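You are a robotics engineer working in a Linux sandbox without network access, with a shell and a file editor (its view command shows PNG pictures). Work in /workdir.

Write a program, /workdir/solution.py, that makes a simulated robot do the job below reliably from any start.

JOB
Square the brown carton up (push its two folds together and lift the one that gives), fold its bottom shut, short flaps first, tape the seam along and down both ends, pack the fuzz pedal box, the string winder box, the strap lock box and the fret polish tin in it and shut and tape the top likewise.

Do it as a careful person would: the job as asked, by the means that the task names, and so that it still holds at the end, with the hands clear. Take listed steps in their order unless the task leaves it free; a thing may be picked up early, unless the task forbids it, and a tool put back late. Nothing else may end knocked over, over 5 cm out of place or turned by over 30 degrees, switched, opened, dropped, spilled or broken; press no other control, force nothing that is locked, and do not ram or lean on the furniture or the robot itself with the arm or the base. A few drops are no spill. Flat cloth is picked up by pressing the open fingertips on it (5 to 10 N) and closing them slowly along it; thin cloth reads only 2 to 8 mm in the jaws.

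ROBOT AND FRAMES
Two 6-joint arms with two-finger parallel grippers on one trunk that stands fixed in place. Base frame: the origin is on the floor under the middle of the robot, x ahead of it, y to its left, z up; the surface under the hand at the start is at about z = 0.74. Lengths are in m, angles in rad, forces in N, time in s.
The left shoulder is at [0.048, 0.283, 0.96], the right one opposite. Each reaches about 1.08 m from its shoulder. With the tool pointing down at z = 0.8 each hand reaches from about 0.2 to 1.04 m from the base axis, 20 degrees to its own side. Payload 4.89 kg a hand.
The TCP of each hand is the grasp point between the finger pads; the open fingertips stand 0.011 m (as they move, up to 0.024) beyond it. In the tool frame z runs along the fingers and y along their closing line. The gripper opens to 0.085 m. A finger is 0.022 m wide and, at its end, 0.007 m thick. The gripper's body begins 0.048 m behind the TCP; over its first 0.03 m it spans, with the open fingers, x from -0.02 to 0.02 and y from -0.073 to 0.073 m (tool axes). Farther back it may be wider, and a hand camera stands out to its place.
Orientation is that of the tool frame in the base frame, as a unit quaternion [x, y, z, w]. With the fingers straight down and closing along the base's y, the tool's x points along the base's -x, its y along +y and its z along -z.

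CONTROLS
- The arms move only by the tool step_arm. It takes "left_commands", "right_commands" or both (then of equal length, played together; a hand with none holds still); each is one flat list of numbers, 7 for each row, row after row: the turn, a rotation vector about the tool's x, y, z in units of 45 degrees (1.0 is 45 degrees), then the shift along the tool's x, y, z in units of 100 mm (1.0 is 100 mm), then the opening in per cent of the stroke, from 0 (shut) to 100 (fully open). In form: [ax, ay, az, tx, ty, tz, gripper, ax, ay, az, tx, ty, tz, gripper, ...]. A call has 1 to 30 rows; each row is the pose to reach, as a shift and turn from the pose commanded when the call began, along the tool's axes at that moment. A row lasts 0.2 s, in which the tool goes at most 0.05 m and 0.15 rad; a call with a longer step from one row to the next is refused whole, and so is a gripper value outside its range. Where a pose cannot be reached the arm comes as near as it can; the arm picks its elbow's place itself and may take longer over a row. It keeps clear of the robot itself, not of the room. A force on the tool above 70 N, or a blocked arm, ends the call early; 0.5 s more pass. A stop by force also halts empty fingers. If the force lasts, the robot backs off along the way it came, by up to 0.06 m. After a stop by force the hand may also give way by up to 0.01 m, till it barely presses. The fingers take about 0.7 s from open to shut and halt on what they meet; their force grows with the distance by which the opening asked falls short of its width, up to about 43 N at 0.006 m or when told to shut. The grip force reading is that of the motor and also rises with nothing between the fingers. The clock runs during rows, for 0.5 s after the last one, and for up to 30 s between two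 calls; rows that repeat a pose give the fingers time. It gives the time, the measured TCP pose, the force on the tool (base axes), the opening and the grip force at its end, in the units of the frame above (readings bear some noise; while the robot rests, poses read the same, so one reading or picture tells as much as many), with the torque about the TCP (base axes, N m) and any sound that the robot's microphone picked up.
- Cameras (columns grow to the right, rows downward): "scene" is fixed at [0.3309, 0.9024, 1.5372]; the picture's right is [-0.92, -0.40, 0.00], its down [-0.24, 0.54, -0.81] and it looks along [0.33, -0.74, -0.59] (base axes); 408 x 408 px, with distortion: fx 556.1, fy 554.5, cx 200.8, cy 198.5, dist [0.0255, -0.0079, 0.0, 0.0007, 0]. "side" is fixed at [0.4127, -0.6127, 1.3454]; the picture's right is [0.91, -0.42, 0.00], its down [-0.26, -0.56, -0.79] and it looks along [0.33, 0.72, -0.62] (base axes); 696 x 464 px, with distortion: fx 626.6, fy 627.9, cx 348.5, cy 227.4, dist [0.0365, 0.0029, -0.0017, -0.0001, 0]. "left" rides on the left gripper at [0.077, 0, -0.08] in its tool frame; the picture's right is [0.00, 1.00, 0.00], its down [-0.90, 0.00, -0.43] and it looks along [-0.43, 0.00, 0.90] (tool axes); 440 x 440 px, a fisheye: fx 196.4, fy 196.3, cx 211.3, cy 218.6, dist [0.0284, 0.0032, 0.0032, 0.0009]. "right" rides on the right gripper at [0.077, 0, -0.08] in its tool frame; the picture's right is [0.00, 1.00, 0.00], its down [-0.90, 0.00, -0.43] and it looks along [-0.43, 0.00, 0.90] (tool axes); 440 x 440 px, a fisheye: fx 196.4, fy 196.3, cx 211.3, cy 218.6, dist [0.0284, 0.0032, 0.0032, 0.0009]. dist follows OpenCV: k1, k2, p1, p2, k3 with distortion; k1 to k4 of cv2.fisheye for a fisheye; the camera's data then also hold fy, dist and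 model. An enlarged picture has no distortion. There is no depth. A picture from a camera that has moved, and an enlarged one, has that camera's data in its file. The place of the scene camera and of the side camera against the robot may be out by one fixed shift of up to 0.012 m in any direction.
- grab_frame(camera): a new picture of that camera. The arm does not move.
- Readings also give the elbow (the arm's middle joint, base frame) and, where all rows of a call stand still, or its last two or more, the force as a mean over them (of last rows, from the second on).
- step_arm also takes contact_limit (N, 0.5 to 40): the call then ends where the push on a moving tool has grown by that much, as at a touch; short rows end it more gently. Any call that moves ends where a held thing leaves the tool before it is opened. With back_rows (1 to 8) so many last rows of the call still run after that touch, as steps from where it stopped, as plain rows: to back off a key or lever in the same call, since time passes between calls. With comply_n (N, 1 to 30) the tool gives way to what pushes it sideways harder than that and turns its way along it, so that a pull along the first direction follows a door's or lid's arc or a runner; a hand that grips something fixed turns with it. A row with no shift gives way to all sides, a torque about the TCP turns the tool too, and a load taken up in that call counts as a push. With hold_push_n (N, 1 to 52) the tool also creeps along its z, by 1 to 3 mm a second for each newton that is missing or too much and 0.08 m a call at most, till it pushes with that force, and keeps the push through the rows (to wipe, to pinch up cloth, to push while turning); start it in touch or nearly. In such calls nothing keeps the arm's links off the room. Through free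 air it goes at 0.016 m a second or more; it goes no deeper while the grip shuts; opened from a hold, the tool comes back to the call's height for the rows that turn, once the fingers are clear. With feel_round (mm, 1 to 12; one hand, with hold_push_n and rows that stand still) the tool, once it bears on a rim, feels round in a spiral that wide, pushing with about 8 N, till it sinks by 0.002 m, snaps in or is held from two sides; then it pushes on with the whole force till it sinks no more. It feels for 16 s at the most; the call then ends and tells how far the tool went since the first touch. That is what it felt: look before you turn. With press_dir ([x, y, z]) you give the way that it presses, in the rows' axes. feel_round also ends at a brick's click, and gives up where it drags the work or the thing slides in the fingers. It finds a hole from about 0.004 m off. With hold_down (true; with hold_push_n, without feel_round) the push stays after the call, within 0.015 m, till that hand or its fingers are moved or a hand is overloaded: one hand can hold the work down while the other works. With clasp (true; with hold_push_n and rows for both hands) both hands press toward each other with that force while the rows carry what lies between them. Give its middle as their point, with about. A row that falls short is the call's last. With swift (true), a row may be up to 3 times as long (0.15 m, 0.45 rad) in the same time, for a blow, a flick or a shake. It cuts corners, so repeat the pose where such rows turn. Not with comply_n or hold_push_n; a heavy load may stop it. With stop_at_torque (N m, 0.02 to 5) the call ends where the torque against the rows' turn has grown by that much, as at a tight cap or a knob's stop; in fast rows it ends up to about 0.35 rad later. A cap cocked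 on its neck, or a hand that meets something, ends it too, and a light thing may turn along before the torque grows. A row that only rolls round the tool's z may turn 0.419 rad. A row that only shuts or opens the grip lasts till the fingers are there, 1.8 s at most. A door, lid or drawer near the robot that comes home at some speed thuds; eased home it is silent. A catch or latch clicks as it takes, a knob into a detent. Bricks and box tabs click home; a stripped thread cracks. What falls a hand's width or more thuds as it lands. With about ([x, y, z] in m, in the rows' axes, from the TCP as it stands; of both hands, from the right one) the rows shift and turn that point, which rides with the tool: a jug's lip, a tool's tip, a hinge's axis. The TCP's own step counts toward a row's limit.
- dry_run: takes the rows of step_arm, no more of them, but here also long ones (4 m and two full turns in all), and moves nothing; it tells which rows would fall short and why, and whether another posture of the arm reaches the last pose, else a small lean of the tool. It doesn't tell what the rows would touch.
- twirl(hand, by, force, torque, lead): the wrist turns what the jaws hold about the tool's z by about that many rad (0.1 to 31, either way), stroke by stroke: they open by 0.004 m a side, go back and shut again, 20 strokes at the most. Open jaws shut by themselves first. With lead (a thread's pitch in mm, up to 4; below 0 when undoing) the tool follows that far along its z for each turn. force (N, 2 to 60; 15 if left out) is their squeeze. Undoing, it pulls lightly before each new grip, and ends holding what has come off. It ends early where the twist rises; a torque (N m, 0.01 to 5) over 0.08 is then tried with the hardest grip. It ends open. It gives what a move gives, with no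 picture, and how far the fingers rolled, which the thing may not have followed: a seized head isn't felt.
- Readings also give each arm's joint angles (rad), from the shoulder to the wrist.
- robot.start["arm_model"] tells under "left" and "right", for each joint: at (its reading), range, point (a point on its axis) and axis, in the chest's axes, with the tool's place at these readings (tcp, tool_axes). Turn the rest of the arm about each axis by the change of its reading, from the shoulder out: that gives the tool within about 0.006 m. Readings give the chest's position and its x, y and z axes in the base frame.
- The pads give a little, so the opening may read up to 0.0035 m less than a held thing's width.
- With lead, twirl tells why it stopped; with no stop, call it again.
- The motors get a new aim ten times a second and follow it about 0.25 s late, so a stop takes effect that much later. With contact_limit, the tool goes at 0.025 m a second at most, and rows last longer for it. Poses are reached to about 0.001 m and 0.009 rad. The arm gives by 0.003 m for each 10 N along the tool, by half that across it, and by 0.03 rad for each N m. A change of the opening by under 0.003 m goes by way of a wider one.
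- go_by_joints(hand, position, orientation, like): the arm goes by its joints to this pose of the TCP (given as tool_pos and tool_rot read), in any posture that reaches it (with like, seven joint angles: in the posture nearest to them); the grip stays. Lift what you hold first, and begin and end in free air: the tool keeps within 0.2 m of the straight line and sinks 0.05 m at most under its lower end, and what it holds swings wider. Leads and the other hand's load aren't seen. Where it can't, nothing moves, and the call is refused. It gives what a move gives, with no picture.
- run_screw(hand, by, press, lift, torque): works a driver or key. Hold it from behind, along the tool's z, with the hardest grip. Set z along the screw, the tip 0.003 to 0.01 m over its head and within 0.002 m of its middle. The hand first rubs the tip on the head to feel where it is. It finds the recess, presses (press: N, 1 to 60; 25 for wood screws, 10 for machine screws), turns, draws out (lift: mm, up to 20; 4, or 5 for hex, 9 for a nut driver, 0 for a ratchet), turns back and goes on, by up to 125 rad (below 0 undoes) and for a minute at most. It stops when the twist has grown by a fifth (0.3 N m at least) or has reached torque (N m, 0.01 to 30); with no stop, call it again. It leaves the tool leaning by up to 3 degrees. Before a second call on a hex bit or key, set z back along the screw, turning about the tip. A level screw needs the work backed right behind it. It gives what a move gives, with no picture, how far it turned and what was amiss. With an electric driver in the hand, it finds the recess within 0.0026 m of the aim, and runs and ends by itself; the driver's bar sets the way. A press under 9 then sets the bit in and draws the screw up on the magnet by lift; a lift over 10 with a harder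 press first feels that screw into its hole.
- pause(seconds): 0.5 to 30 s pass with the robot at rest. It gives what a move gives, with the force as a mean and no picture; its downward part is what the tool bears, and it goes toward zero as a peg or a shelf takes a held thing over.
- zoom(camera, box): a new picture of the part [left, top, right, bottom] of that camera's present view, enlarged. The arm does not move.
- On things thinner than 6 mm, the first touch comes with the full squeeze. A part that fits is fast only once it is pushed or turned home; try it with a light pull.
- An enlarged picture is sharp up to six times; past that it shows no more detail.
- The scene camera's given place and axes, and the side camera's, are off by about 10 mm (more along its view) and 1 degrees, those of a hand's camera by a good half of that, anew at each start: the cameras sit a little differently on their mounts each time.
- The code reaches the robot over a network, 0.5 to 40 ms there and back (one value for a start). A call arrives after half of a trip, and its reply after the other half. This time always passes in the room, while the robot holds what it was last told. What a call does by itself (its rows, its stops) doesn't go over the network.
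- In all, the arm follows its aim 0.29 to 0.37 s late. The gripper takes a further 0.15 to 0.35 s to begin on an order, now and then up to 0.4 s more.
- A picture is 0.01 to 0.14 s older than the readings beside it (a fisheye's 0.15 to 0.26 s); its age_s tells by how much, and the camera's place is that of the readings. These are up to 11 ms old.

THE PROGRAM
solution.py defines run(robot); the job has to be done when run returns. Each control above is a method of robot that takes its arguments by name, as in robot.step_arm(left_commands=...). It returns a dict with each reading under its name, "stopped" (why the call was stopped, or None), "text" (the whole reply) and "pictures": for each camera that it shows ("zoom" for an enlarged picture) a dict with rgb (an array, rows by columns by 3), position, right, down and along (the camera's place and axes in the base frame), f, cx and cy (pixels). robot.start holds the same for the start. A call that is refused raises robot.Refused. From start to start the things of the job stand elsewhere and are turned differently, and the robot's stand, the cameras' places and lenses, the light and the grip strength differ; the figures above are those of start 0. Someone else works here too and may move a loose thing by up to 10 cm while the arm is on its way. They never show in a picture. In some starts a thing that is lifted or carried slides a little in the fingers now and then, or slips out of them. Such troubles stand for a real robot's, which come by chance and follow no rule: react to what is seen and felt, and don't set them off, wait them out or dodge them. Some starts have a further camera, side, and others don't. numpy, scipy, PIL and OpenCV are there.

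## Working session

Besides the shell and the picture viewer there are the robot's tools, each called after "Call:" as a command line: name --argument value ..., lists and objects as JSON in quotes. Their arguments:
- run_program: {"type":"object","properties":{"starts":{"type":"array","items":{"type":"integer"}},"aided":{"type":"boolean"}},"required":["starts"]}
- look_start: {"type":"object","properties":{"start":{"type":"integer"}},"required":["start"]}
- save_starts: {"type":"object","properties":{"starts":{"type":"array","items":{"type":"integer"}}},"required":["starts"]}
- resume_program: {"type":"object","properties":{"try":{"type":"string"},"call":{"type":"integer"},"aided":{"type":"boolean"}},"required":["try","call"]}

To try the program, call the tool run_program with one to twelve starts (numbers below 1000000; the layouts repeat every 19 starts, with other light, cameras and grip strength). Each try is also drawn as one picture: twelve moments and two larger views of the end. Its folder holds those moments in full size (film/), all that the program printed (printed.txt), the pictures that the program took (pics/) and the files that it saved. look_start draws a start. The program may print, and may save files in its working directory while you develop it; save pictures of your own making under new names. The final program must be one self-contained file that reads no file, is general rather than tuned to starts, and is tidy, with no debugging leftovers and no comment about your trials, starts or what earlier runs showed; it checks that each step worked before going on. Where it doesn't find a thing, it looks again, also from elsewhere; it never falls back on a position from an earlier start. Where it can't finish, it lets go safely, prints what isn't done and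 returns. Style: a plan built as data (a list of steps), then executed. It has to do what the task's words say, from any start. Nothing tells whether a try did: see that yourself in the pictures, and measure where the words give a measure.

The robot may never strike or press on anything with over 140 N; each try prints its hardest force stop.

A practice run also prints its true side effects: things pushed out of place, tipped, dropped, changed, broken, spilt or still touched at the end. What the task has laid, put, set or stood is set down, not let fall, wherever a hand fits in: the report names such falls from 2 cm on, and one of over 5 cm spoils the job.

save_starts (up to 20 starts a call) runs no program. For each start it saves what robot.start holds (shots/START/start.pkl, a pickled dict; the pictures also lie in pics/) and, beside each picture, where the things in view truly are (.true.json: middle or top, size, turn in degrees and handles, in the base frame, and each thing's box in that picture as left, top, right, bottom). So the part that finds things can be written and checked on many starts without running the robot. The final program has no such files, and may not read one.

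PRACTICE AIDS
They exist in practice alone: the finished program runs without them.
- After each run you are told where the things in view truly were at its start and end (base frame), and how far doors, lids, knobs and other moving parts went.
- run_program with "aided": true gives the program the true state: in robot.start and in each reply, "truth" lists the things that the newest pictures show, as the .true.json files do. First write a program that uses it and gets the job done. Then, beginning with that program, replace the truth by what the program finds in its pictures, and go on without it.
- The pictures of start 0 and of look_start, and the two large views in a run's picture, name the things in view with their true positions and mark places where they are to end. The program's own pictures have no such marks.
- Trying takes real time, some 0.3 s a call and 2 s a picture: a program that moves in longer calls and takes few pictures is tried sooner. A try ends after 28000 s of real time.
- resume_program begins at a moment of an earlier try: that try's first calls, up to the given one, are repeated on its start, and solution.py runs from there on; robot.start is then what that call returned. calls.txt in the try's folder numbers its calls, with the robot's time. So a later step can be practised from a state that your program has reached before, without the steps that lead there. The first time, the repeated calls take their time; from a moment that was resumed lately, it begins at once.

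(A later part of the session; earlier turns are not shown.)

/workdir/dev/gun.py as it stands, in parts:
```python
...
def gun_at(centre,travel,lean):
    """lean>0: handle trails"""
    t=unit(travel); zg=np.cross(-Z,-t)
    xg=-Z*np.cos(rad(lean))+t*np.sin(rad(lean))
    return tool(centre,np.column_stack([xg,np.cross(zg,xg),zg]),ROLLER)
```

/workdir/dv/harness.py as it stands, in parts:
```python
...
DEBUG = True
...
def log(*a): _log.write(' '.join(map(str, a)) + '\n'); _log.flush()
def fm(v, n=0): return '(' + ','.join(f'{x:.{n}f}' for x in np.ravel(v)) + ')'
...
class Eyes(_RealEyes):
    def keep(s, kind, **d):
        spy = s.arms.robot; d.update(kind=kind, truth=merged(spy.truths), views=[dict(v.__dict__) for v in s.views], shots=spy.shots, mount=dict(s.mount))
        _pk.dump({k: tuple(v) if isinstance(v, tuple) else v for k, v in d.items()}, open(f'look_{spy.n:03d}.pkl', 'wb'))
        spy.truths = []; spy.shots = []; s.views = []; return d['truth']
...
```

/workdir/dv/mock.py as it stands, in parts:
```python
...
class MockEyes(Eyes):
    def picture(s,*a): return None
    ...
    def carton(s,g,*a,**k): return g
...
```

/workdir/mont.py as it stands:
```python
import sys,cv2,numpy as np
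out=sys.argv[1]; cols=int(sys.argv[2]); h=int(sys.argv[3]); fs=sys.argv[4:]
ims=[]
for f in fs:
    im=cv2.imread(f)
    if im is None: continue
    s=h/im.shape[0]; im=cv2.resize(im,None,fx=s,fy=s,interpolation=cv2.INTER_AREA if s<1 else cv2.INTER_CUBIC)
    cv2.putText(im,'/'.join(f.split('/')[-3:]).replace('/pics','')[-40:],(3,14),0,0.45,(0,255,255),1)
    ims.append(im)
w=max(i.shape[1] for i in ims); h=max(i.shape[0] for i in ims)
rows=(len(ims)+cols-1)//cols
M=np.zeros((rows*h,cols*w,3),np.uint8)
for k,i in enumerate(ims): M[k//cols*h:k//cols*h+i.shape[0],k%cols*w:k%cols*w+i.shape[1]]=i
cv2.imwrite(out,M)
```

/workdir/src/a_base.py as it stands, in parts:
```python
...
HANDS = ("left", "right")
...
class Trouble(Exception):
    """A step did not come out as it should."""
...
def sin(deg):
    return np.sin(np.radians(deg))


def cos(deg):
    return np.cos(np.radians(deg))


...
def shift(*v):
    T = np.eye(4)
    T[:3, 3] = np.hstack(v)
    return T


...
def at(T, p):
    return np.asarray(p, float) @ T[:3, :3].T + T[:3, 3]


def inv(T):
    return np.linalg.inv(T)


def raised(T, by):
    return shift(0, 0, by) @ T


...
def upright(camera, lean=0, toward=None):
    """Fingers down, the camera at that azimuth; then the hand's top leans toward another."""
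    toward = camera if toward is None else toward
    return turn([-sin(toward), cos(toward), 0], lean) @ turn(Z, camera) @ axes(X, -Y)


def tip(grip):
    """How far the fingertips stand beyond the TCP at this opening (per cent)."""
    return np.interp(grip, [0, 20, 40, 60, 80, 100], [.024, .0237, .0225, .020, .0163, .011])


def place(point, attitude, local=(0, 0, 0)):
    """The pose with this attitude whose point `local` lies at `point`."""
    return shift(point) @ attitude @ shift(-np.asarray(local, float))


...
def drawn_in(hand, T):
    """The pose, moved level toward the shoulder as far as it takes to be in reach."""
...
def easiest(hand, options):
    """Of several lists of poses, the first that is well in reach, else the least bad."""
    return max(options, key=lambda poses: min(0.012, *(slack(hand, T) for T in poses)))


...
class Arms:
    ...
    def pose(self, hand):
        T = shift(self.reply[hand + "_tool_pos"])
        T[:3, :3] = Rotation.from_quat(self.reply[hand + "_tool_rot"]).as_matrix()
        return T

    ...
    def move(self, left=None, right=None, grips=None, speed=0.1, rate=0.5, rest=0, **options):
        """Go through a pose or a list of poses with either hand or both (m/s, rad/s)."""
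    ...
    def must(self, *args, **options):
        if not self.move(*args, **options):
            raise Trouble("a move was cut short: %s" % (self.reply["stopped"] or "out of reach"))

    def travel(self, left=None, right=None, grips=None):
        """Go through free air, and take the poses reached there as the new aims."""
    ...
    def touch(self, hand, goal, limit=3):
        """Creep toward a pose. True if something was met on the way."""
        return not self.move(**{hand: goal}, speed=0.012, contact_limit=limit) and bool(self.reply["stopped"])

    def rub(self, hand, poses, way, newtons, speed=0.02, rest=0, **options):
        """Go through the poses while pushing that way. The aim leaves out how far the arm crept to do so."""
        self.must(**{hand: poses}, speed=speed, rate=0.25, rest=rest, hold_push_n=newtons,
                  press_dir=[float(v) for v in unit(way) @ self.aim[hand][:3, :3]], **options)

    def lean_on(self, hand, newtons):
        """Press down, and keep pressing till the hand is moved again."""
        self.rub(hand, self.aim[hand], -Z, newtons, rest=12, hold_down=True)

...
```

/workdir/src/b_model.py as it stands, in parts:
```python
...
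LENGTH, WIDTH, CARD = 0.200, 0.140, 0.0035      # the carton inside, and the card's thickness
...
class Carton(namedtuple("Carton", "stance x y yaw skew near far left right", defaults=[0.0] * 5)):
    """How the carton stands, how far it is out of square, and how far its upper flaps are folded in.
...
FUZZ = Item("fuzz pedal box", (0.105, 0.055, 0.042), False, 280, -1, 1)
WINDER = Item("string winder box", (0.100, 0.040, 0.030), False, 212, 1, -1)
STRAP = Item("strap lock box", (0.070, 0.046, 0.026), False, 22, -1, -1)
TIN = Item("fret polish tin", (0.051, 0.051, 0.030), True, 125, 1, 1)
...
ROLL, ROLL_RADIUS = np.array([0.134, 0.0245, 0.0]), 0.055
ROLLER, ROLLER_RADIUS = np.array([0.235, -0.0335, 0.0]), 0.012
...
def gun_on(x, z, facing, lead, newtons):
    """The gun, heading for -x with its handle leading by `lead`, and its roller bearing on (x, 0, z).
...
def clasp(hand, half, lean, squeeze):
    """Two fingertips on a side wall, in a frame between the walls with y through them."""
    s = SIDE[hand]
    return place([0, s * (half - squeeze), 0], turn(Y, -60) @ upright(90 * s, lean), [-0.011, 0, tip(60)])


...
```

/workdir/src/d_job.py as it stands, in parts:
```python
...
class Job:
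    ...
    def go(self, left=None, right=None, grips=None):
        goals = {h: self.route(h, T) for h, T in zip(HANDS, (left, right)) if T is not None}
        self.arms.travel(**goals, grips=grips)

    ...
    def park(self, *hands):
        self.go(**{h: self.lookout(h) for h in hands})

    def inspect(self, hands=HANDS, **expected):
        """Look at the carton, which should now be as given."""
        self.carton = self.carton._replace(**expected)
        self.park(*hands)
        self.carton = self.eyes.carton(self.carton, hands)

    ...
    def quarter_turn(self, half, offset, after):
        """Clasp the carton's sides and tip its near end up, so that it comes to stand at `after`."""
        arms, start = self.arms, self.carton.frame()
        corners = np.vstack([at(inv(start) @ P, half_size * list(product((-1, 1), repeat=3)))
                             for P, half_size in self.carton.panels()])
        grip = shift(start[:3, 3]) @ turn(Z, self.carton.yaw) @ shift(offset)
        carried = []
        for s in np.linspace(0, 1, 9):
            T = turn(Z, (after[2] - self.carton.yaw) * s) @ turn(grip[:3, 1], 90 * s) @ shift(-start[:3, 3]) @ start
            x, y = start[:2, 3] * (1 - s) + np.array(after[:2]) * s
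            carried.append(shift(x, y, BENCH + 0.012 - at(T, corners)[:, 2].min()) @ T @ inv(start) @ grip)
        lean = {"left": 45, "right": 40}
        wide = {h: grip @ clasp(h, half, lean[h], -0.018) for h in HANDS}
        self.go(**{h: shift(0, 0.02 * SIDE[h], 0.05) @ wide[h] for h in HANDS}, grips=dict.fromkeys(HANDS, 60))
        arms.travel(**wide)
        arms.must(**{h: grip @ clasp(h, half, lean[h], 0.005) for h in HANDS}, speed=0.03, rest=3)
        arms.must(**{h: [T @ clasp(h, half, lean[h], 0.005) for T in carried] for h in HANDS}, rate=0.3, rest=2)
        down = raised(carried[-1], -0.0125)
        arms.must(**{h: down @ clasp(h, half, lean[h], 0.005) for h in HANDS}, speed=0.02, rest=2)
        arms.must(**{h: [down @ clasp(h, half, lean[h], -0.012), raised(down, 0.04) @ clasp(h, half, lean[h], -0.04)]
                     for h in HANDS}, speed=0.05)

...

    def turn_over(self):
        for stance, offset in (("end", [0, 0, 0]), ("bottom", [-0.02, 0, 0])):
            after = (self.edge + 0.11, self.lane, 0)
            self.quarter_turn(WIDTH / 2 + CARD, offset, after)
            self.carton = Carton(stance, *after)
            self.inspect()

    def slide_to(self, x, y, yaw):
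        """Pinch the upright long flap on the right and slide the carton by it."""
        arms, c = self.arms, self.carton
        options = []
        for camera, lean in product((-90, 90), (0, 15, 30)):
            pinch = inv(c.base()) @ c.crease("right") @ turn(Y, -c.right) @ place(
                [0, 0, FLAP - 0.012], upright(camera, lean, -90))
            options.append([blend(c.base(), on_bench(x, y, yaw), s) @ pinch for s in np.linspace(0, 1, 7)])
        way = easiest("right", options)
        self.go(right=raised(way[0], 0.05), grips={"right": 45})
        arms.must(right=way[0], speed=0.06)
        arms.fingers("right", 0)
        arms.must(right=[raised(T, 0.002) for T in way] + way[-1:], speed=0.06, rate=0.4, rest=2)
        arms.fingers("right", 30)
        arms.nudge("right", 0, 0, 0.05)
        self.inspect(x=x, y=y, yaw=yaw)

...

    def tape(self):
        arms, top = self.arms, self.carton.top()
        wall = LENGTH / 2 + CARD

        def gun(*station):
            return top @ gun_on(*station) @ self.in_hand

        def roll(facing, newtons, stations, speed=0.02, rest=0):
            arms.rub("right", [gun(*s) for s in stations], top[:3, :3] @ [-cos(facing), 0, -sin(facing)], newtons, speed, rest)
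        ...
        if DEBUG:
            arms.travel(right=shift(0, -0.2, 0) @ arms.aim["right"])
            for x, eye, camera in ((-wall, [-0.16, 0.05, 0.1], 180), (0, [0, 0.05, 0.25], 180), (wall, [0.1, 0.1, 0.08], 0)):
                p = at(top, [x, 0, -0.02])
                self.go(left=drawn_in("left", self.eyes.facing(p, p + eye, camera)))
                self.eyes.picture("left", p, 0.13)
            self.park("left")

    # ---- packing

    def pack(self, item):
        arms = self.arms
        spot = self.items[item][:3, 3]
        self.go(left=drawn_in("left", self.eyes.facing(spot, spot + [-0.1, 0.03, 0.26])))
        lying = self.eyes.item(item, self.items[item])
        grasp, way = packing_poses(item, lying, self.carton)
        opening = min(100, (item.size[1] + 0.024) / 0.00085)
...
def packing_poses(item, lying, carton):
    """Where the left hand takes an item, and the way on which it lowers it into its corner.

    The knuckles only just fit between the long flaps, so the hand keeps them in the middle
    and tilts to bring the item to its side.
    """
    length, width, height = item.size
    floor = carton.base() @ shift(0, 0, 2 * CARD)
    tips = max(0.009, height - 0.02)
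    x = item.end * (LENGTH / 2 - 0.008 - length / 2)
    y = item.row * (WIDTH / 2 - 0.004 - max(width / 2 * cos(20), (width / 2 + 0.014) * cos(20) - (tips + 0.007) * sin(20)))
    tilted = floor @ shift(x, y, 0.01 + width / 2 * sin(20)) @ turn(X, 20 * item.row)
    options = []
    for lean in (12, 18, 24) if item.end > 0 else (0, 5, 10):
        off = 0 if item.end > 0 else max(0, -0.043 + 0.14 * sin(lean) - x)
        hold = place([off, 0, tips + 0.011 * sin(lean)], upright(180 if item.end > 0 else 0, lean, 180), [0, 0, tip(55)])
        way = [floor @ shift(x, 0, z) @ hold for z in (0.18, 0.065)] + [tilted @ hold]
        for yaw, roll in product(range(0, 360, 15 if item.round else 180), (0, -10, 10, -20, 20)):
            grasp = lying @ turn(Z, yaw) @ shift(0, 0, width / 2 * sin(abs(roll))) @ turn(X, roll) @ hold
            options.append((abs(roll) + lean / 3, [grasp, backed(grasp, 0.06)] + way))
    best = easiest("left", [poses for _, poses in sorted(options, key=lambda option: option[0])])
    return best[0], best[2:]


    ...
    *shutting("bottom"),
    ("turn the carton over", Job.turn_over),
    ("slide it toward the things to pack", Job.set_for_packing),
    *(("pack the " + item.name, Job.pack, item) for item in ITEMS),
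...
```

```bash
cd /workdir && ./lg 3 3 440
```

```text
runs/042_start0 156 448.4 s step_arm
== 11 tape the bottom (0 s)
[117] tape:248 l(685,-39,1012) F(-0.0,0.1,-0.2) g58
[118] tape:249 l(684,-38,940) F(1.7,-1.1,8.8) g58
[119] tape:250 l(683,-38,934) F(0.4,-0.7,20.8) g59
[120] tape:252 r(852,-96,1166) F(-0.8,0.8,-4.9) g23
[121] tape:252 r(852,-96,1067) F(-0.1,-0.1,-4.3) g23
[122] tape:254 r(836,-93,1073) F(1.1,-0.2,-4.9) g23
    >> touch
[123] roll:243 r(830,-91,1073) F(4.9,-2.2,-2.7) g23
    >> heard: rip
   roller (113.8,-1.8,-47.7)
[124] roll:243 r(823,-88,1106) F(4.9,-2.0,-4.6) g23
    >> heard: rip, rip
   roller (112.9,-1.3,-14.2)
[125] roll:243 r(800,-81,1125) F(5.6,-1.9,1.4) g23
    >> heard: rip
   roller (102.7,-0.9,7.6)
[126] roll:243 r(798,-80,1132) F(0.5,0.8,6.9) g23
    >> heard: rip
   roller (46.8,-0.9,11.3)
[127] roll:243 r(768,-69,1130) F(0.5,-0.2,3.7) g23
    >> heard: rip, rip
   roller (-4.3,-0.4,11.5)
[128] tape:263 l(677,-37,939) F(0.9,-0.4,0.4) g61
    >> stopped in row 4 (left hand): the held thing left the tool; the commanded pose is now the measured one
[129] tape:263 l(673,-37,969) F(0.6,1.1,0.0) g58
[130] tape:263 l(673,-37,969) F(-0.0,0.2,-0.2) g58
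[131] tape:264 l(762,6,950) F(0.1,0.1,-0.2) g0
[132] tape:266 l(762,5,938) F(-0.3,-0.2,0.3) g0
[133] tape:267 l(762,6,938) F(-1.8,0.5,20.8) g0
[134] roll:243 r(768,-70,1131) F(0.4,-0.4,3.5) g23
   roller (-5.2,-1.6,11.9)
[135] roll:243 r(686,-42,1132) F(1.7,-0.5,4.8) g23
    >> heard: rip, rip, rip
   roller (-54.3,-0.9,10.9)
[136] roll:243 r(576,-4,1117) F(0.3,-0.2,3.7) g23
    >> heard: rip, rip, rip
[137] roll:243 r(572,-3,1116) F(1.3,0.4,3.6) g23
   roller (-100.8,-1.7,9.8)
[138] roll:243 r(515,15,1068) F(-2.6,0.3,10.5) g23
[139] roll:243 r(506,18,1051) F(-1.9,0.7,11.2) g23
    >> heard: rip
   roller (-86.5,1.2,6.8)
[140] roll:243 r(510,17,1037) F(-1.9,3.5,15.9) g26
    >> heard: rip
   roller (-79.7,2.8,-3.0)
[141] roll:243 r(519,14,999) F(-1.5,1.9,13.7) g36
   roller (-70.1,0.7,-41.8)
[142] tape:278 r(538,7,1016) F(-0.9,1.7,13.2) g36
[143] tape:278 r(550,3,1026) F(-1.4,1.5,14.2) g37
[144] tape:278 r(558,0,1032) F(-1.5,1.6,15.1) g37
[145] tape:278 r(567,-2,1038) F(-0.8,1.9,15.1) g38
[146] tape:278 r(574,-5,1044) F(-1.4,2.0,15.7) g38
[147] tape:278 r(583,-8,1049) F(-0.2,1.9,15.2) g39
[148] tape:281 r(544,7,1152) F(-0.3,0.6,-4.6) g22
    >> heard: snap
[149] tape:282 l(761,25,975) F(0.2,-0.1,-0.0) g0 r(544,7,1153) F(0.0,0.0,-4.2) g22
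[150] tape:284 l(719,104,1133) F(-0.1,0.1,-0.0) g0
[151] tape:286 r(541,-194,1153) F(-0.4,-0.7,-4.2) g22
[152] tape:289 l(593,13,982) F(-0.3,-0.1,-0.5) g0
[154] tape:289 l(793,-4,1067) F(-0.3,0.0,0.3) g0
[156] tape:289 l(740,33,1043) F(-0.8,0.3,-0.5) g0
    >> left hand out of reach, approached as far as the arm can: row 30 (row 30: joint 6 at its end (1 is at the shoulder); short by 0.002 m and 0.052 rad)
, *args)
         ~~~~^^^^^^^^^^^^
  File "solution.py", line 728, in tape
    self.go(left=drawn_in("left", self.eyes.facing(p, p + eye, camera)))
    ~~~~~~~^^^^^^^^^^^^^^^^^^^^^^^^^^^^^^^^^^^^^^^^^^^^^^^^^^^^^^^^^^^^^
  File "solution.py", line 466, in go
    self.arms.travel(**goals, grips=grips)
    ~~~~~~~~~~~~~~~~^^^^^^^^^^^^^^^^^^^^^^
  File "solution.py", line 251, in travel
    self.must(**ways, grips=grips, speed=0.2, rate=0.7, rest=2)
    ~~~~~~~~~^^^^^^^^^^^^^^^^^^^^^^^^^^^^^^^^^^^^^^^^^^^^^^^^^^
  File "solution.py", line 242, in must
    raise Trouble("a move was cut short: %s" % (self.reply["stopped"] or "out of reach"))
<run_path>.Trouble: a move was cut short: out of reach
```

```bash
cd /workdir && python3 - <<'E'
s=open('src/d_job.py').read()
a=s.index('    def tape(self)'); b=s.index('    # ---- packing')
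s=s[:a]+'''    def gun_at(self, *station):
        return self.seam @ gun_on(*station) @ self.in_hand

    def roll(self, stations, speed=0.02, rest=0):
        """Roll the gun through stations on one face of the carton, keeping up the push of the last."""
        facing, _, newtons = stations[-1][2:]
        way = self.seam[:3, :3] @ [-cos(facing), 0, -sin(facing)]
        self.arms.rub("right", [self.gun_at(*s) for s in stations], way, newtons, speed, rest)
        if DEBUG: log('   roller', fm(at(inv(self.seam) @ self.arms.pose('right') @ inv(self.in_hand), ROLLER)*1000,1))

    def settle(self, x, z, facing, lead, newtons):
        """The roller bears on the face through (x, z): take that face's place from where the roller is."""
        normal = np.array([cos(facing), 0, sin(facing)])
        contact = at(inv(self.seam) @ self.arms.pose("right") @ inv(self.in_hand), ROLLER) - ROLLER_RADIUS * normal
        error = normal * ((contact - [x, 0, z]) @ normal)
        self.seam = self.seam @ shift(error)
        self.arms.aim["right"] = self.gun_at(*(contact - error)[::2], facing, lead, newtons)
        if DEBUG: log('   settle', fm(error*1000,1))

    def tape(self):
        arms, top, gun = self.arms, self.carton.top(), self.gun_at
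        self.seam = top
        wall = LENGTH / 2 + CARD
        straddle = easiest("left", [[raised(top, dz) @ place([-0.06, 0, 0], upright(180, k), [0.011, 0, tip(68)])
                                     for dz in (0.075, 0)] for k in (35, 45)])
        self.go(left=straddle[0], grips={"left": 68})
        arms.must(left=straddle[1], speed=0.04)
        arms.lean_on("left", 24)
        above = gun(wall + 0.018, 0.05, 0, 13, 0)
        arms.travel(right=[raised(self.gun, 0.25) @ self.in_hand, shift(0, -0.1, 0) @ above, above])
        if DEBUG: self.eyes.picture("left", at(above @ inv(self.in_hand), ROLL), 0.15); self.eyes.keep('held', in_hand=self.in_hand, right=arms.pose('right'))
        arms.travel(right=gun(wall + 0.014, -0.05, 0, 13, 0))
        if not arms.touch("right", gun(wall - 0.012, -0.05, 0, 13, 0), 2.5):
            raise Trouble("the roller did not meet the far wall")
        self.settle(wall, 0, 0, 13, 1)
        self.roll([(wall, -0.05, 0, 13, 6)], rest=8)
        self.roll([(wall, -0.012, 0, 15, 6)], 0.012, 2)
        arms.must(right=[gun(wall, -0.003, 0, 17, 5), gun(wall - 0.002, -0.002, 45, 18, 5), gun(wall - 0.012, 0, 90, 18, 5)],
                  speed=0.012, rate=0.2, rest=2)
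        self.roll([(wall - 0.012, 0, 90, 18, 8)], rest=3)
        self.roll([(0.05, 0, 90, 5, 8)])
        self.roll([(0, 0, 90, 0, 8)], rest=4)
        self.settle(0, 0, 90, 0, 8)
        side = top @ place([0, 0.058, 0], upright(105, 45), [0.011, 0, tip(0)])
        arms.must(left=shift(-0.01, 0, 0.035) @ arms.aim["left"], speed=0.05)
        arms.travel(left=[shift(-0.04, 0.1, 0.02) @ arms.aim["left"], shift(0, 0.03, 0.04) @ side, raised(side, 0.012)],
                    grips={"left": 0})
        arms.must(left=side, speed=0.03)
        arms.lean_on("left", 24)
        self.roll([(-0.05, 0, 90, 10, 8)])
        self.roll([(-0.092, 0, 90, 28, 8)], 0.025, 3)
        arms.must(right=[gun(-wall + 0.002, 0, 90, 32, 6), gun(-wall + 0.001, -0.001, 135, 43, 6), gun(-wall, -0.004, 180, 54, 3),
                         gun(-wall, -0.008, 180, 56, 3)], speed=0.02, rate=0.15, rest=2)
        self.roll([(-wall, -0.008, 180, 56, 6)], rest=6)
        self.roll([(-wall, -0.056, 180, 56, 6)], 0.012, 2)
        arms.heard = ""
        for lead in (48, 44, 41, 38, 35, 32):
            blade = max(0, 0.0256 * cos(lead) - 0.0118 * sin(lead) - ROLLER_RADIUS)
            arms.must(right=gun(-wall - blade, -0.056, 180, lead, 3), rate=0.2, rest=2)
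            if "snap" in arms.heard:
                break
        arms.must(right=[gun(-wall - 0.035, -0.056, 180, 45, 0), gun(-wall - 0.05, 0.06, 180, 30, 0)], speed=0.08)
        arms.travel(left=shift(0, 0.02, 0.05) @ arms.aim["left"], right=arms.aim["right"])
        self.carton = self.carton._replace(near=90, far=90, left=90, right=90)
        self.park("left")
        if DEBUG:
            arms.travel(right=shift(0, -0.2, 0) @ arms.aim["right"])
            for x, eye, camera in ((-wall, [-0.16, 0.05, 0.1], 180), (0, [0, 0.05, 0.25], 180), (wall, [0.06, 0.1, 0.1], 90)):
                p = at(top, [x, 0, -0.02])
                self.go(left=drawn_in("left", self.eyes.facing(p, p + eye, camera)))
                self.eyes.picture("left", p, 0.13)
            self.park("left")

'''+s[b:]
open('src/d_job.py','w').write(s)
E
./mk 11 39 11
```

```text
resume 039_start0 call 116
```

Call:
resume_program --try "039_start0" --call 116 --aided true

```text
start 0: the program ran to its end; ended at 445 s after 39 calls; force stops 0; side effects: carton gun is still touched; picture: runs/043_start0/film.png
truly, at the start (base frame, m): brown carton middle [0.763, -0.03, 0.742], turned -90.0 degrees; fuzz pedal box middle [0.68, 0.146, 0.761], turned -159.0 degrees; brown carton inside top [0.718, -0.03, 0.813], turned -90.0 degrees; string winder box middle [0.904, 0.191, 0.755], turned -164.0 degrees; strap lock box middle [0.656, 0.241, 0.753], turned -92.0 degrees; fret polish tin middle [0.8, 0.198, 0.755], turned -60.0 degrees; bridge saddle middle [0.54, 0.355, 0.749], turned -90.0 degrees; brown carton back bottom flap middle [0.677, -0.17, 0.751], turned to 0.0 degrees (shut 90.0, open 0.0); bass knob middle [0.596, 0.355, 0.749], turned -90.0 degrees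; brown carton right bottom flap middle [0.681, -0.2, 0.744], turned to -0.0 degrees (shut 90.0, open 0.0); brown carton back wall middle [0.763, -0.17, 0.751], turned to 178.0 degrees (shut 90.0, open 0.0); brown carton right wall middle [0.763, -0.2, 0.744], turned to 2.0 degrees (shut 90.0, open 0.0); bridge saddle middle [0.54, 0.41, 0.749], turned -90.0 degrees; bridge thumb nut middle [0.596, 0.41, 0.75], turned -90.0 degrees; bass knob middle [0.652, 0.41, 0.749], turned -90.0 degrees; red tape gun middle [0.809, -0.373, 0.769], turned 5.0 degrees
truly, at the end (base frame, m): brown carton middle [0.716, -0.121, 0.861], turned -19.0 degrees; fuzz pedal box middle [0.68, 0.146, 0.761], turned -159.0 degrees; brown carton inside top [0.739, -0.053, 0.906], turned -19.0 degrees; string winder box middle [0.904, 0.191, 0.755], turned -164.0 degrees; strap lock box middle [0.656, 0.241, 0.753], turned -92.0 degrees; fret polish tin middle [0.8, 0.198, 0.755], turned -60.0 degrees; red tape gun middle [0.563, -0.202, 1.119], turned -20.0 degrees; brown carton back bottom flap middle [0.756, -0.02, 0.912], turned to 90.3 degrees (shut 90.0, open 0.0); brown carton left bottom flap middle [0.679, -0.033, 0.908], turned to 89.9 degrees (shut 90.0, open 0.0); brown carton back wall middle [0.768, 0.013, 0.861], turned to 92.5 degrees (shut 90.0, open 0.0); brown carton front bottom flap middle [0.727, -0.087, 0.912], turned to 90.2 degrees (shut 90.0, open 0.0); brown carton right bottom flap middle [0.805, -0.074, 0.908], turned to 89.9 degrees (shut 90.0, open 0.0); brown carton left wall middle [0.646, -0.02, 0.861], turned to 87.5 degrees (shut 90.0, open 0.0); brown carton right wall middle [0.838, -0.087, 0.861], turned to 87.5 degrees (shut 90.0, open 0.0); brown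 carton back top flap middle [0.768, 0.012, 0.775], turned to 1.8 degrees (shut 90.0, open 0.0); brown carton left top flap middle [0.646, -0.02, 0.779], turned to 0.0 degrees (shut 90.0, open 0.0)
truly, parts that move: brown carton back bottom flap turns from 90 (shut) to 0 (open) degrees: 0 at the start, 0 to 90.3 on the way, 90.3 at the end; brown carton right bottom flap turns from 90 (shut) to 0 (open) degrees: -0 at the start, -0 to 90 on the way, 89.9 at the end; brown carton back wall turns from 90 (shut) to 0 (open) degrees: 178 at the start, 92.4 to 178 on the way, 92.5 at the end; brown carton right wall turns from 90 (shut) to 0 (open) degrees: 2 at the start, 2 to 87.6 on the way, 87.5 at the end; brown carton left bottom flap turns from 90 (shut) to 0 (open) degrees: 88.3 at the start, 88.3 to 90 on the way, 89.9 at the end; brown carton front top flap turns from 90 (shut) to 0 (open) degrees: 0.5 at the start, 0.2 to 1 on the way, 0.2 at the end; brown carton front bottom flap turns from 90 (shut) to 0 (open) degrees: 44.1 at the start, 44.1 to 90.3 on the way, 90.2 at the end; brown carton left wall turns from 90 (shut) to 0 (open) degrees: 87.6 at the start, 87.5 to 87.6 on the way, 87.5 at the end
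```

```bash
cd /workdir && ./lg 4 4 440
```

```text
runs/043_start0 155 445.0 s step_arm
== 11 tape the bottom (0 s)
[117] tape:260 l(685,-39,1012) F(-0.0,0.1,-0.2) g58
[118] tape:261 l(684,-38,940) F(1.8,-1.3,8.8) g58
[119] tape:262 l(683,-38,934) F(-0.1,-0.1,21.0) g59
[120] tape:264 r(852,-96,1166) F(0.3,-0.7,-3.6) g23
[121] tape:264 r(852,-97,1166) F(-0.2,-0.1,-4.3) g23
[123] tape:266 r(853,-98,1073) F(0.1,-0.2,-4.4) g23
[124] tape:267 r(836,-93,1070) F(1.6,-0.8,-3.7) g23
    >> touch
   settle (1.0,0.0,0.0)
[125] roll:242 r(832,-92,1071) F(4.7,-1.5,-4.3) g23
    >> heard: rip
   roller (113.6,-1.6,-49.7)
[126] roll:242 r(824,-90,1107) F(4.2,-1.3,-4.6) g23
    >> heard: rip, rip
   roller (112.2,-1.9,-12.7)
[127] tape:272 r(796,-80,1130) F(0.7,-0.1,-0.9) g23
    >> heard: rip
[128] roll:242 r(795,-79,1130) F(-0.0,-0.5,2.9) g23
   roller (89.3,-1.2,10.7)
[129] roll:242 r(802,-82,1132) F(1.2,-1.4,4.1) g23
    >> heard: rip
   roller (49.1,-1.2,11.4)
[130] roll:242 r(773,-72,1130) F(0.8,-0.2,2.8) g23
    >> heard: rip, rip
   roller (-1.5,-1.4,11.4)
   settle (-0.0,-0.0,-0.6)
[131] tape:279 l(676,-37,939) F(0.9,0.4,-0.5) g61
    >> stopped in row 4 (left hand): the held thing left the tool; the commanded pose is now the measured one
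[132] tape:279 l(674,-36,972) F(1.2,0.2,0.2) g58
[133] tape:279 l(674,-36,972) F(-0.3,-0.3,-0.1) g58
[134] tape:280 l(761,6,952) F(0.2,0.2,0.2) g0
[135] tape:282 l(763,6,938) F(-0.4,-0.1,0.7) g0
[136] tape:283 l(763,6,938) F(-3.4,0.6,21.0) g0
[137] roll:242 r(691,-44,1132) F(0.5,0.4,5.9) g23
    >> heard: rip, rip, rip
   roller (-50.7,-1.9,11.7)
[138] roll:242 r(589,-10,1119) F(0.9,-0.4,4.8) g23
    >> heard: rip, rip, rip
   roller (-90.9,-1.5,10.9)
[139] tape:286 r(498,21,1065) F(-6.5,2.9,7.4) g23
[140] tape:286 r(492,24,1047) F(-2.4,1.1,-4.1) g23
    >> heard: rip
[141] roll:242 r(495,24,1049) F(-3.8,1.8,-3.9) g23
   roller (-114.6,-0.5,-10.8)
[142] roll:242 r(497,23,1002) F(-5.7,2.0,-3.3) g23
    >> heard: rip, rip
   roller (-113.8,-0.5,-59.5)
[143] tape:293 r(516,17,1019) F(-2.3,0.8,-4.4) g23
[144] tape:293 r(527,13,1028) F(-2.4,0.7,-4.8) g23
    >> heard: snap
[145] tape:296 r(520,16,1167) F(0.0,0.3,-3.4) g23
[146] tape:297 l(762,26,975) F(-0.2,-0.2,0.2) g0 r(521,16,1166) F(-0.0,0.0,-4.3) g23
[147] tape:299 l(718,104,1134) F(0.0,0.2,-0.0) g0
[148] tape:301 r(521,-186,1166) F(-0.5,-0.8,-4.1) g23
[149] tape:304 l(592,14,983) F(0.1,-0.1,-0.2) g0
[151] tape:304 l(794,-3,1067) F(-0.3,0.1,0.4) g0
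[153] tape:304 l(798,-43,963) F(-0.0,-0.3,0.1) g0
[155] tape:306 l(716,102,1134) F(-0.1,0.2,-0.0) g0
== end (287 s)
```

View /workdir/v/a.png

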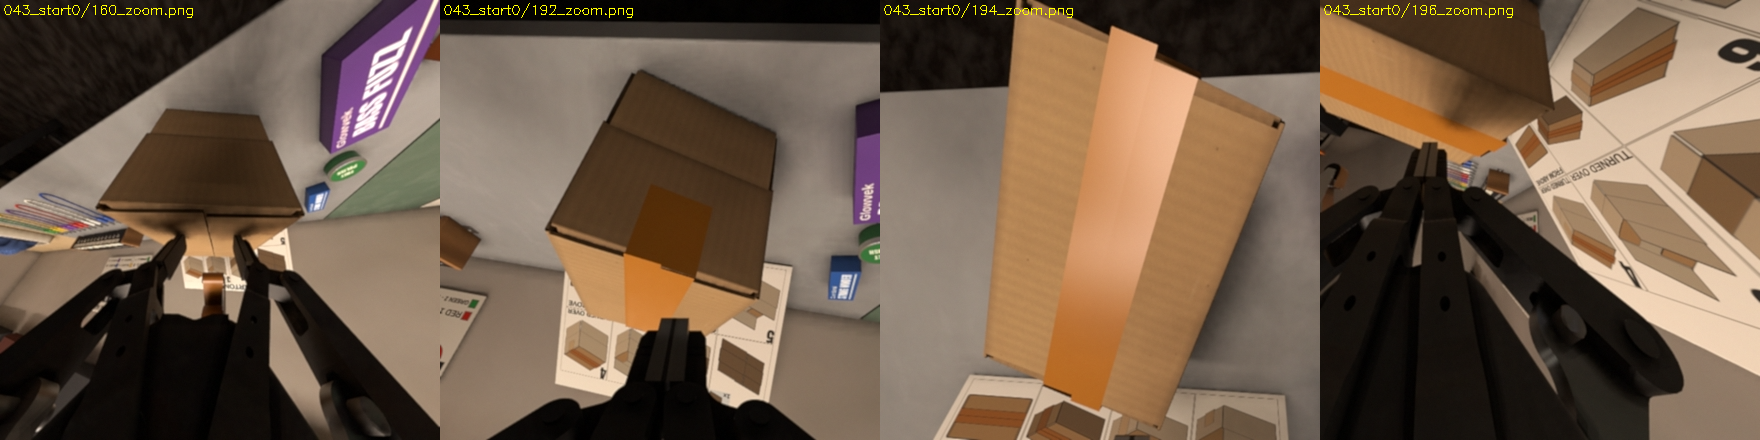

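```bash
cd /workdir && python3 - <<'E'
s=open('src/d_job.py').read()
a=s.index('        if DEBUG:\n            arms.travel(right=shift(0, -0.2'); b=s.index('    # ---- packing')
s=s[:a]+'\n'+s[b:]
s=s.replace("gun(-wall + 0.001, -0.001, 135, 43, 6), gun(-wall, -0.004, 180, 54, 3),","gun(-wall - 0.001, -0.001, 135, 43, 5), gun(-wall, -0.004, 180, 54, 3),")
s=s.replace('''        down = raised(carried[-1], -0.0125)
        arms.must(**{h: down @ clasp(h, half, lean[h], 0.005) for h in HANDS}, speed=0.02, rest=2)
''','''        arms.move(**{h: raised(arms.aim[h], -0.022) for h in HANDS}, speed=0.012, contact_limit=2.5)
        down = raised(carried[-1], np.mean([(arms.aim[h] @ inv(carried[-1] @ clasp(h, half, lean[h], 0)))[2, 3] for h in HANDS]))
''')
a=s.index('    def turn_over'); b=s.index('    def slide_to')
s=s[:a]+'''    def tip_over(self, stance):
        after = (self.edge + 0.11, self.lane, 0)
        self.quarter_turn(WIDTH / 2 + CARD, [-0.02 * (stance == "bottom"), 0, 0], after)
        self.carton = Carton(stance, *after)
        self.inspect()

'''+s[b:]
s=s.replace('''    ("turn the carton over", Job.turn_over),
''','''    ("tip the carton on its end", Job.tip_over, "end"),
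    ("tip it on its bottom", Job.tip_over, "bottom"),
''')
open('src/d_job.py','w').write(s)
E
./mk 19 39 11
```

```text
resume 039_start0 call 116
```

Call:
resume_program --try "039_start0" --call 116 --aided true

```text
start 0: the program ran to its end; ended at 690 s after 122 calls; force stops 0; side effects: strap lock box was let fall 4 cm into its place; picture: runs/044_start0/film.png
truly, at the start (base frame, m): brown carton middle [0.763, -0.03, 0.742], turned -90.0 degrees; fuzz pedal box middle [0.68, 0.146, 0.761], turned -159.0 degrees; brown carton inside top [0.718, -0.03, 0.813], turned -90.0 degrees; string winder box middle [0.904, 0.191, 0.755], turned -164.0 degrees; strap lock box middle [0.656, 0.241, 0.753], turned -92.0 degrees; fret polish tin middle [0.8, 0.198, 0.755], turned -60.0 degrees; bridge saddle middle [0.54, 0.355, 0.749], turned -90.0 degrees; brown carton back bottom flap middle [0.677, -0.17, 0.751], turned to 0.0 degrees (shut 90.0, open 0.0); bass knob middle [0.596, 0.355, 0.749], turned -90.0 degrees; brown carton right bottom flap middle [0.681, -0.2, 0.744], turned to -0.0 degrees (shut 90.0, open 0.0); brown carton back wall middle [0.763, -0.17, 0.751], turned to 178.0 degrees (shut 90.0, open 0.0); brown carton right wall middle [0.763, -0.2, 0.744], turned to 2.0 degrees (shut 90.0, open 0.0); bridge saddle middle [0.54, 0.41, 0.749], turned -90.0 degrees; bridge thumb nut middle [0.596, 0.41, 0.75], turned -90.0 degrees; bass knob middle [0.652, 0.41, 0.749], turned -90.0 degrees; red tape gun middle [0.809, -0.373, 0.769], turned 5.0 degrees
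truly, at the end (base frame, m): brown carton middle [0.672, -0.098, 0.792], turned 180.0 degrees; fuzz pedal box middle [0.632, -0.002, 0.768], turned -4.0 degrees; string winder box middle [0.71, -0.065, 0.762], turned 180.0 degrees; strap lock box middle [0.614, -0.061, 0.76], turned 1.0 degrees; fret polish tin middle [0.736, 0.004, 0.762], turned 0.0 degrees; brown carton front top flap middle [0.672, -0.099, 0.879], turned to -1.5 degrees (shut 90.0, open 0.0); brown carton back top flap middle [0.667, 0.046, 0.879], turned to -1.4 degrees (shut 90.0, open 0.0); brown carton right top flap middle [0.568, -0.026, 0.875], turned to 0.1 degrees (shut 90.0, open 0.0); brown carton left top flap middle [0.771, -0.027, 0.875], turned to 0.0 degrees (shut 90.0, open 0.0); brown carton back wall middle [0.667, 0.045, 0.792], turned to 92.5 degrees (shut 90.0, open 0.0); brown carton right wall middle [0.568, -0.026, 0.792], turned to 87.5 degrees (shut 90.0, open 0.0); brown carton left wall middle [0.771, -0.027, 0.792], turned to 87.5 degrees (shut 90.0, open 0.0); brown carton front bottom flap middle [0.672, -0.062, 0.742], turned to 90.0 degrees (shut 90.0, open 0.0); brown carton back bottom flap middle [0.667, 0.01, 0.742], turned to 90.0 degrees (shut 90.0, open 0.0); brown carton right bottom flap middle [0.603, -0.025, 0.745], turned to 89.7 degrees (shut 90.0, open 0.0); brown carton left bottom flap middle [0.736, -0.028, 0.745], turned to 89.7 degrees (shut 90.0, open 0.0)
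truly, parts that move: brown carton back bottom flap turns from 90 (shut) to 0 (open) degrees: 0 at the start, 0 to 90.3 on the way, 90 at the end; brown carton right bottom flap turns from 90 (shut) to 0 (open) degrees: -0 at the start, -0 to 90 on the way, 89.7 at the end; brown carton back wall turns from 90 (shut) to 0 (open) degrees: 178 at the start, 92.4 to 178 on the way, 92.5 at the end; brown carton right wall turns from 90 (shut) to 0 (open) degrees: 2 at the start, 2 to 87.6 on the way, 87.5 at the end; brown carton left bottom flap turns from 90 (shut) to 0 (open) degrees: 88.3 at the start, 88.3 to 90 on the way, 89.7 at the end; brown carton front top flap turns from 90 (shut) to 0 (open) degrees: 0.5 at the start, -2 to 0.9 on the way, -1.5 at the end; brown carton front bottom flap turns from 90 (shut) to 0 (open) degrees: 44.1 at the start, 44.1 to 90.3 on the way, 90 at the end; brown carton left wall turns from 90 (shut) to 0 (open) degrees: 87.6 at the start, 87.5 to 87.6 on the way, 87.5 at the end
```

```bash
cd /workdir && V="roll|tape:2[67]|rip|inspec" ./lg 16 4 380
```

```text
runs/044_start0 238 689.7 s zoom
== 11 tape the bottom (0 s)
[117] tape:259 l(684,-39,1011) F(-0.0,0.1,-0.2) g58
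    >> touch
   settle (1.1,0.0,0.0)
   settle (-0.0,-0.0,-0.7)
    >> stopped in row 4 (left hand): the held thing left the tool; the commanded pose is now the measured one
[135] tape:281 l(762,5,938) F(0.1,0.2,2.2) g0
[136] tape:282 l(763,6,938) F(-3.1,0.1,21.5) g0
[139] tape:285 r(495,22,1062) F(-5.4,2.5,4.1) g23
[140] tape:285 r(489,25,1054) F(-9.4,2.7,8.4) g23
[143] tape:292 r(514,16,1019) F(-2.6,0.9,-4.8) g23
[144] tape:292 r(525,12,1029) F(-2.1,1.2,-4.9) g23
    >> heard: snap
[145] tape:295 r(518,16,1167) F(-0.2,0.2,-4.3) g23
[146] tape:296 l(762,25,976) F(-0.1,0.1,0.1) g0 r(519,15,1167) F(-0.3,0.1,-4.3) g23
[147] tape:298 l(718,105,1134) F(-0.1,0.1,0.1) g0
== 12 put the tape gun back (257 s)
[148] put_gu:228 r(747,-396,790) F(-0.3,-0.2,-4.0) g23
[149] put_gu:229 r(746,-395,768) F(-0.3,0.8,-2.2) g23
    >> touch
[150] put_gu:230 r(746,-395,768) F(0.1,0.1,0.1) g60
[151] put_gu:231 r(698,-400,816) F(0.0,0.6,-1.1) g60
== 13 tip the carton on its end (280 s)
[152] quarte:135 l(773,71,914) F(0.1,0.1,-0.4) g52 r(702,-180,917) F(-0.3,0.1,-0.6) g51
[153] quarte:135 l(773,71,914) F(0.3,-0.3,-0.0) g52 r(702,-180,917) F(-0.3,-0.1,-0.4) g51
[154] quarte:136 l(774,51,865) F(0.0,0.1,-0.1) g52 r(697,-163,865) F(-0.2,0.2,0.3) g51
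[155] quarte:137 l(767,34,865) F(3.7,11.6,-0.2) g52 r(706,-145,865) F(-3.8,-11.8,0.1) g51
[156] quarte:138 l(720,30,880) F(-0.3,10.5,-0.4) g52 r(715,-160,882) F(-0.7,-11.9,-1.2) g51
[157] quarte:138 l(714,31,864) F(-0.1,11.6,-0.7) g52 r(715,-160,866) F(-0.3,-11.9,-0.1) g51
[158] quarte:139 l(714,30,851) F(-0.2,1.8,0.8) g52 r(715,-160,851) F(0.0,-1.6,-0.5) g51
    >> touch
[159] quarte:141 l(713,70,892) F(-0.7,0.5,-0.5) g52 r(714,-199,894) F(-0.6,0.5,-0.3) g51
   GUESS end 710,-65 y0.0 s0.0 f(0,0,0,0) 
   TRUE  end 710,-65 y-0.1 s0.5 f(0,0,1,0) rms3.0 tilt87 low{'f': 89.8, 'r': 90.2, 'l': 90.2, 'n': 89.8}
== 14 tip it on its bottom (330 s)
[163] quarte:135 l(686,67,897) F(-0.2,-0.6,0.2) g52 r(681,-197,897) F(-0.2,0.4,-0.4) g51
[164] quarte:135 l(686,67,897) F(-0.0,-0.1,0.0) g52 r(681,-197,897) F(0.2,-0.1,-0.0) g51
[165] quarte:136 l(684,51,845) F(0.1,-0.1,-0.1) g52 r(684,-179,849) F(0.0,0.1,-0.0) g51
[166] quarte:137 l(686,30,847) F(-1.5,12.7,-0.0) g57 r(684,-159,849) F(1.8,-12.1,2.5) g52
[167] quarte:138 l(710,30,846) F(-2.5,17.7,1.4) g52 r(713,-160,846) F(2.0,-17.1,-1.4) g52
[168] quarte:138 l(714,30,833) F(-3.2,16.2,1.4) g52 r(717,-160,833) F(3.1,-16.0,-2.4) g52
[169] quarte:139 l(714,30,820) F(0.7,2.0,-0.1) g51 r(716,-160,820) F(0.2,-2.0,0.6) g51
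    >> touch
[170] quarte:141 l(713,71,857) F(0.2,-0.1,-0.1) g51 r(714,-200,860) F(0.3,0.5,0.2) g51
   GUESS bottom 710,-65 y0.0 s0.0 f(0,0,0,0) 
   TRUE  bottom 711,-65 y-0.9 s-2.5 f(0,0,1,0) rms0.4 tilt90 low{'l': 90.0, 'r': 90.1, 'n': 89.8}
== 15 slide it toward the things to pack (384 s)
[174] slide_:165 r(713,-137,952) F(0.1,-0.2,0.2) g39
[175] slide_:166 r(712,-138,902) F(-0.2,-0.8,0.9) g39
[176] slide_:167 r(712,-138,902) F(0.2,0.2,0.1) g4
[177] slide_:168 r(672,-94,902) F(1.2,-1.1,3.3) g4
[178] slide_:169 r(672,-93,900) F(0.2,-0.3,0.6) g26
[179] slide_:170 r(671,-95,950) F(0.1,-0.3,-0.5) g26
   GUESS bottom 670,-22 y0.0 s-2.5 f(0,0,1,0) 
   TRUE  bottom 670,-23 y0.2 s-2.6 f(0,0,1,1) rms0.5 tilt90 low{'l': 90.0, 'r': 90.1, 'n': 89.7}
== 16 pack the fuzz pedal box (412 s)
[183] pack:305 l(676,170,944) F(-0.2,0.2,-0.1) g51
[185] pack:309 l(679,146,841) F(0.2,-0.2,-0.4) g79
[186] pack:310 l(680,146,782) F(0.1,0.4,-0.6) g79
[187] pack:311 l(680,146,782) F(0.0,-0.0,0.1) g55
[188] pack:312 l(679,147,833) F(0.8,-0.1,-2.1) g55
[189] pack:313 l(641,10,974) F(0.5,-0.5,-1.4) g55
[190] pack:313 l(630,-24,970) F(0.1,-0.0,-1.9) g55
[191] pack:314 l(630,0,808) F(0.0,0.5,-1.9) g55
[192] pack:315 l(631,-0,797) F(-0.3,-0.5,-2.1) g55
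    >> touch
[193] pack:316 l(630,-1,796) F(-0.2,0.0,-0.1) g63
[194] pack:317 l(630,-22,970) F(0.3,0.7,-0.2) g61
   GUESS bottom 670,-23 y0.2 s-2.6 f(0,0,1,1) 
   TRUE  bottom 669,-24 y-0.0 s-2.5 f(0,0,-1,-2) rms0.4 tilt90 low{'l': 90.0, 'r': 90.1, 'n': 89.7}
     in: fuzz p (-39,28,28) y0 t0
== 17 pack the string winder box (485 s)
[198] pack:305 l(898,215,943) F(-0.3,-0.3,0.1) g61
[200] pack:309 l(888,186,833) F(-0.1,-0.4,-0.2) g64
[201] pack:310 l(901,191,772) F(0.1,0.5,-1.1) g64
[202] pack:311 l(901,191,772) F(-0.1,0.3,0.3) g39
[203] pack:312 l(899,191,822) F(0.8,0.2,-0.3) g39
[204] pack:313 l(707,-22,959) F(-0.1,0.3,-0.7) g39
[205] pack:314 l(706,-54,795) F(0.0,-0.5,-0.2) g39
[206] pack:315 l(707,-54,784) F(-0.6,0.6,0.3) g39
    >> touch
[207] pack:316 l(706,-53,784) F(0.1,0.6,-0.3) g45
[208] pack:317 l(707,-24,960) F(0.8,-0.5,0.6) g46
   GUESS bottom 669,-24 y-0.0 s-2.5 f(0,0,-1,-2) 
   TRUE  bottom 669,-25 y-0.3 s-2.4 f(0,0,-1,-2) rms0.4 tilt90 low{'r': 90.0, 'l': 90.0, 'n': 89.7}
     in: fuzz p (-39,28,28) y-1 t0
     in: string (40,-38,22) y0 t0
== 18 pack the strap lock box (546 s)
[211] pack:305 l(650,268,942) F(0.1,-0.1,-0.3) g46
[213] pack:309 l(658,227,829) F(0.3,-0.2,-0.4) g70
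[214] pack:310 l(654,227,769) F(0.7,-0.3,-0.1) g70
[215] pack:311 l(655,227,770) F(-0.0,-0.0,0.2) g47
[216] pack:312 l(653,227,821) F(-0.4,0.3,0.1) g47
[217] pack:313 l(632,59,975) F(-0.1,-0.7,-0.4) g46
[218] pack:313 l(623,-25,957) F(0.1,-0.1,-0.7) g46
[219] pack:314 l(628,-53,819) F(-6.6,-2.7,49.8) g46
[220] pack:315 l(628,-53,820) F(0.4,-0.3,2.6) g46
    >> touch
[221] pack:316 l(626,-52,818) F(-0.1,0.1,0.5) g52
[222] pack:317 l(626,-23,954) F(0.1,-0.5,0.7) g52
   GUESS bottom 669,-25 y-0.3 s-2.4 f(0,0,-1,-2) 
   TRUE  bottom 669,-26 y-0.3 s-2.8 f(0,0,-2,-1) rms0.3 tilt90 low{'l': 90.0, 'r': 90.0, 'n': 89.7, 'f': 89.7}
     in: fuzz p (-37,24,28) y-3 t0
     in: string (41,-37,22) y0 t0
     in: strap  (-56,-36,20) y1 t0
== 19 pack the fret polish tin (615 s)
[226] pack:305 l(793,226,943) F(-0.1,-0.1,-0.3) g52
[228] pack:309 l(792,208,831) F(0.3,0.2,-0.1) g75
[229] pack:310 l(797,203,774) F(-0.6,0.3,0.5) g75
[230] pack:311 l(797,203,774) F(0.1,-0.1,0.0) g51
[231] pack:312 l(798,203,824) F(-0.3,0.1,0.0) g51
[232] pack:313 l(731,-25,960) F(0.1,-0.2,-0.8) g51
[233] pack:314 l(731,-4,795) F(0.1,0.5,-0.7) g51
[234] pack:315 l(730,-4,788) F(-0.7,0.8,0.5) g51
    >> touch
[235] pack:316 l(730,-3,788) F(-0.1,0.0,-0.1) g57
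[236] pack:317 l(732,-26,961) F(0.3,0.3,-0.6) g57
   GUESS bottom 669,-26 y-0.3 s-2.8 f(0,0,-2,-1) 
   TRUE  bottom 670,-26 y-0.3 s-2.4 f(0,0,-1,-2) rms0.3 tilt90 low{'r': 90.0, 'l': 90.0, 'n': 89.7, 'f': 89.7}
     in: fuzz p (-38,24,28) y-4 t0
     in: string (41,-38,22) y0 t0
     in: strap  (-55,-35,20) y1 t0
     in: fret p (66,31,22) y0 t0
== end (672 s)
```

```bash
cd /workdir && python3 - <<'E'
s=open('src/d_job.py').read()
a=s.index('        self.roll([(-0.092, 0, 90, 28, 8)]'); b=s.index('        self.roll([(-wall, -0.056')
s=s[:a]+'''        self.roll([(-0.092, 0, 90, 26, 8)], 0.025, 2)
        arms.must(right=[gun(-wall - 0.003, 0, 90, 30, 5), gun(-wall - 0.003, 0, 135, 38, 2), gun(-wall - 0.003, -0.002, 180, 48, 0),
                         gun(-wall - 0.002, -0.009, 180, 56, 0)], speed=0.03, rate=0.2)
        self.roll([(-wall, -0.009, 180, 56, 6)], rest=8)
'''+s[b:]
s=s.replace('''        arms.move(**{h: raised(arms.aim[h], -0.022) for h in HANDS}, speed=0.012, contact_limit=2.5)
        down = raised(carried[-1], np.mean([(arms.aim[h] @ inv(carried[-1] @ clasp(h, half, lean[h], 0)))[2, 3] for h in HANDS]))
''','''        down = raised(carried[-1], -0.014)
        arms.must(**{h: down @ clasp(h, half, lean[h], 0.005) for h in HANDS}, speed=0.02, rest=2)
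''')
s=s.replace('''        way = [floor @ shift(x, 0, z) @ hold for z in (0.18, 0.065)] + [tilted @ hold]
''','''        way = [floor @ shift(x, 0, z) @ hold for z in (0.18, 0.08)] + [raised(tilted @ hold, z) for z in (0.035, 0)]
''')
open('src/d_job.py','w').write(s)
s=open('src/b_model.py').read()
s=s.replace("False, 212, 1, -1)","False, 212, -1, -1)").replace("False, 22, -1, -1)","False, 22, 1, -1)")
open('src/b_model.py','w').write(s)
E
python3 dv/mock.py 0,13,17,14,7 d 16,17,18,19; ./mk 26 44 16; python3 mont.py v/a.png 4 380 $(ls runs/044_start0/pics/*.png | tail -12)
```

```text
 0 16 pack the fuzz peda 314l:w3/r.link+19 315l:w3/r.pad+19 316l:w3/r.pad+17 317l:w3/r.link+18
 0 18 pack the strap loc 316l:link/C9+2 317l:link/C9+2 317l:link/C10+2
 0 19 pack the fret poli 316l:link/C6+2 317l:link/C6+2 317l:link/C7+2
13 16 pack the fuzz peda 314l:w3/r.link+19 315l:w3/r.pad+19 316l:w3/r.pad+17 317l:w3/r.link+18
13 17 pack the string wi 309l:reach-14 310l:reach-24 311l:reach-24 312l:reach-26 313l:reach-17 316l:link/C9+2 317l:link/C9+2 317l:link/C10+2
13 18 pack the strap loc 311l:pad/green-9 312l:pad/green-2 316l:link/C9+2 317l:link/C9+2 317l:link/C10+2
13 19 pack the fret poli 311l:pad/green+7 316l:link/C6+1 317l:link/C6+1 317l:link/C7+1
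17 18 pack the strap loc 311l:pad/green+1 312l:pad/green+7 316l:link/C9+0 316l:link/C10+2 317l:link/C9+0 317l:link/C10+0
17 19 pack the fret poli 314l:reach+2 315l:reach+4 316l:reach+4 316l:link/C6+1 317l:reach+2 317l:link/C6+1 317l:link/C7+1
14 16 pack the fuzz peda 314l:w3/r.link+19 315l:w3/r.pad+19 316l:w3/r.pad+17 317l:w3/r.link+18
14 17 pack the string wi 316l:link/C9+2 317l:link/C9+2 317l:link/C10+2
14 18 pack the strap loc 311l:pad/green+2 312l:pad/green+5 316l:link/C9+2 317l:link/C9+2 317l:link/C10+2
14 19 pack the fret poli 316l:link/C6+2 317l:link/C6+2 317l:link/C7+2
 7 16 pack the fuzz peda 310l:cam/C7-2 311l:cam/C7-2 312l:cam/C7-2 314l:w3/r.link+19 315l:w3/r.pad+19 316l:w3/r.pad+17 317l:w3/r.link+18
 7 18 pack the strap loc 309l:cam/C7-1 310l:cam/C7-2 311l:cam/C6-2 311l:cam/C7-1 312l:cam/C7-2 316l:link/C9+2 317l:link/C9+2 317l:link/C10+2
 7 19 pack the fret poli 316l:link/C6+2 317l:link/C6+2 317l:link/C7+2
calls 265 time 863.1000000000005
resume 044_start0 call 182
```

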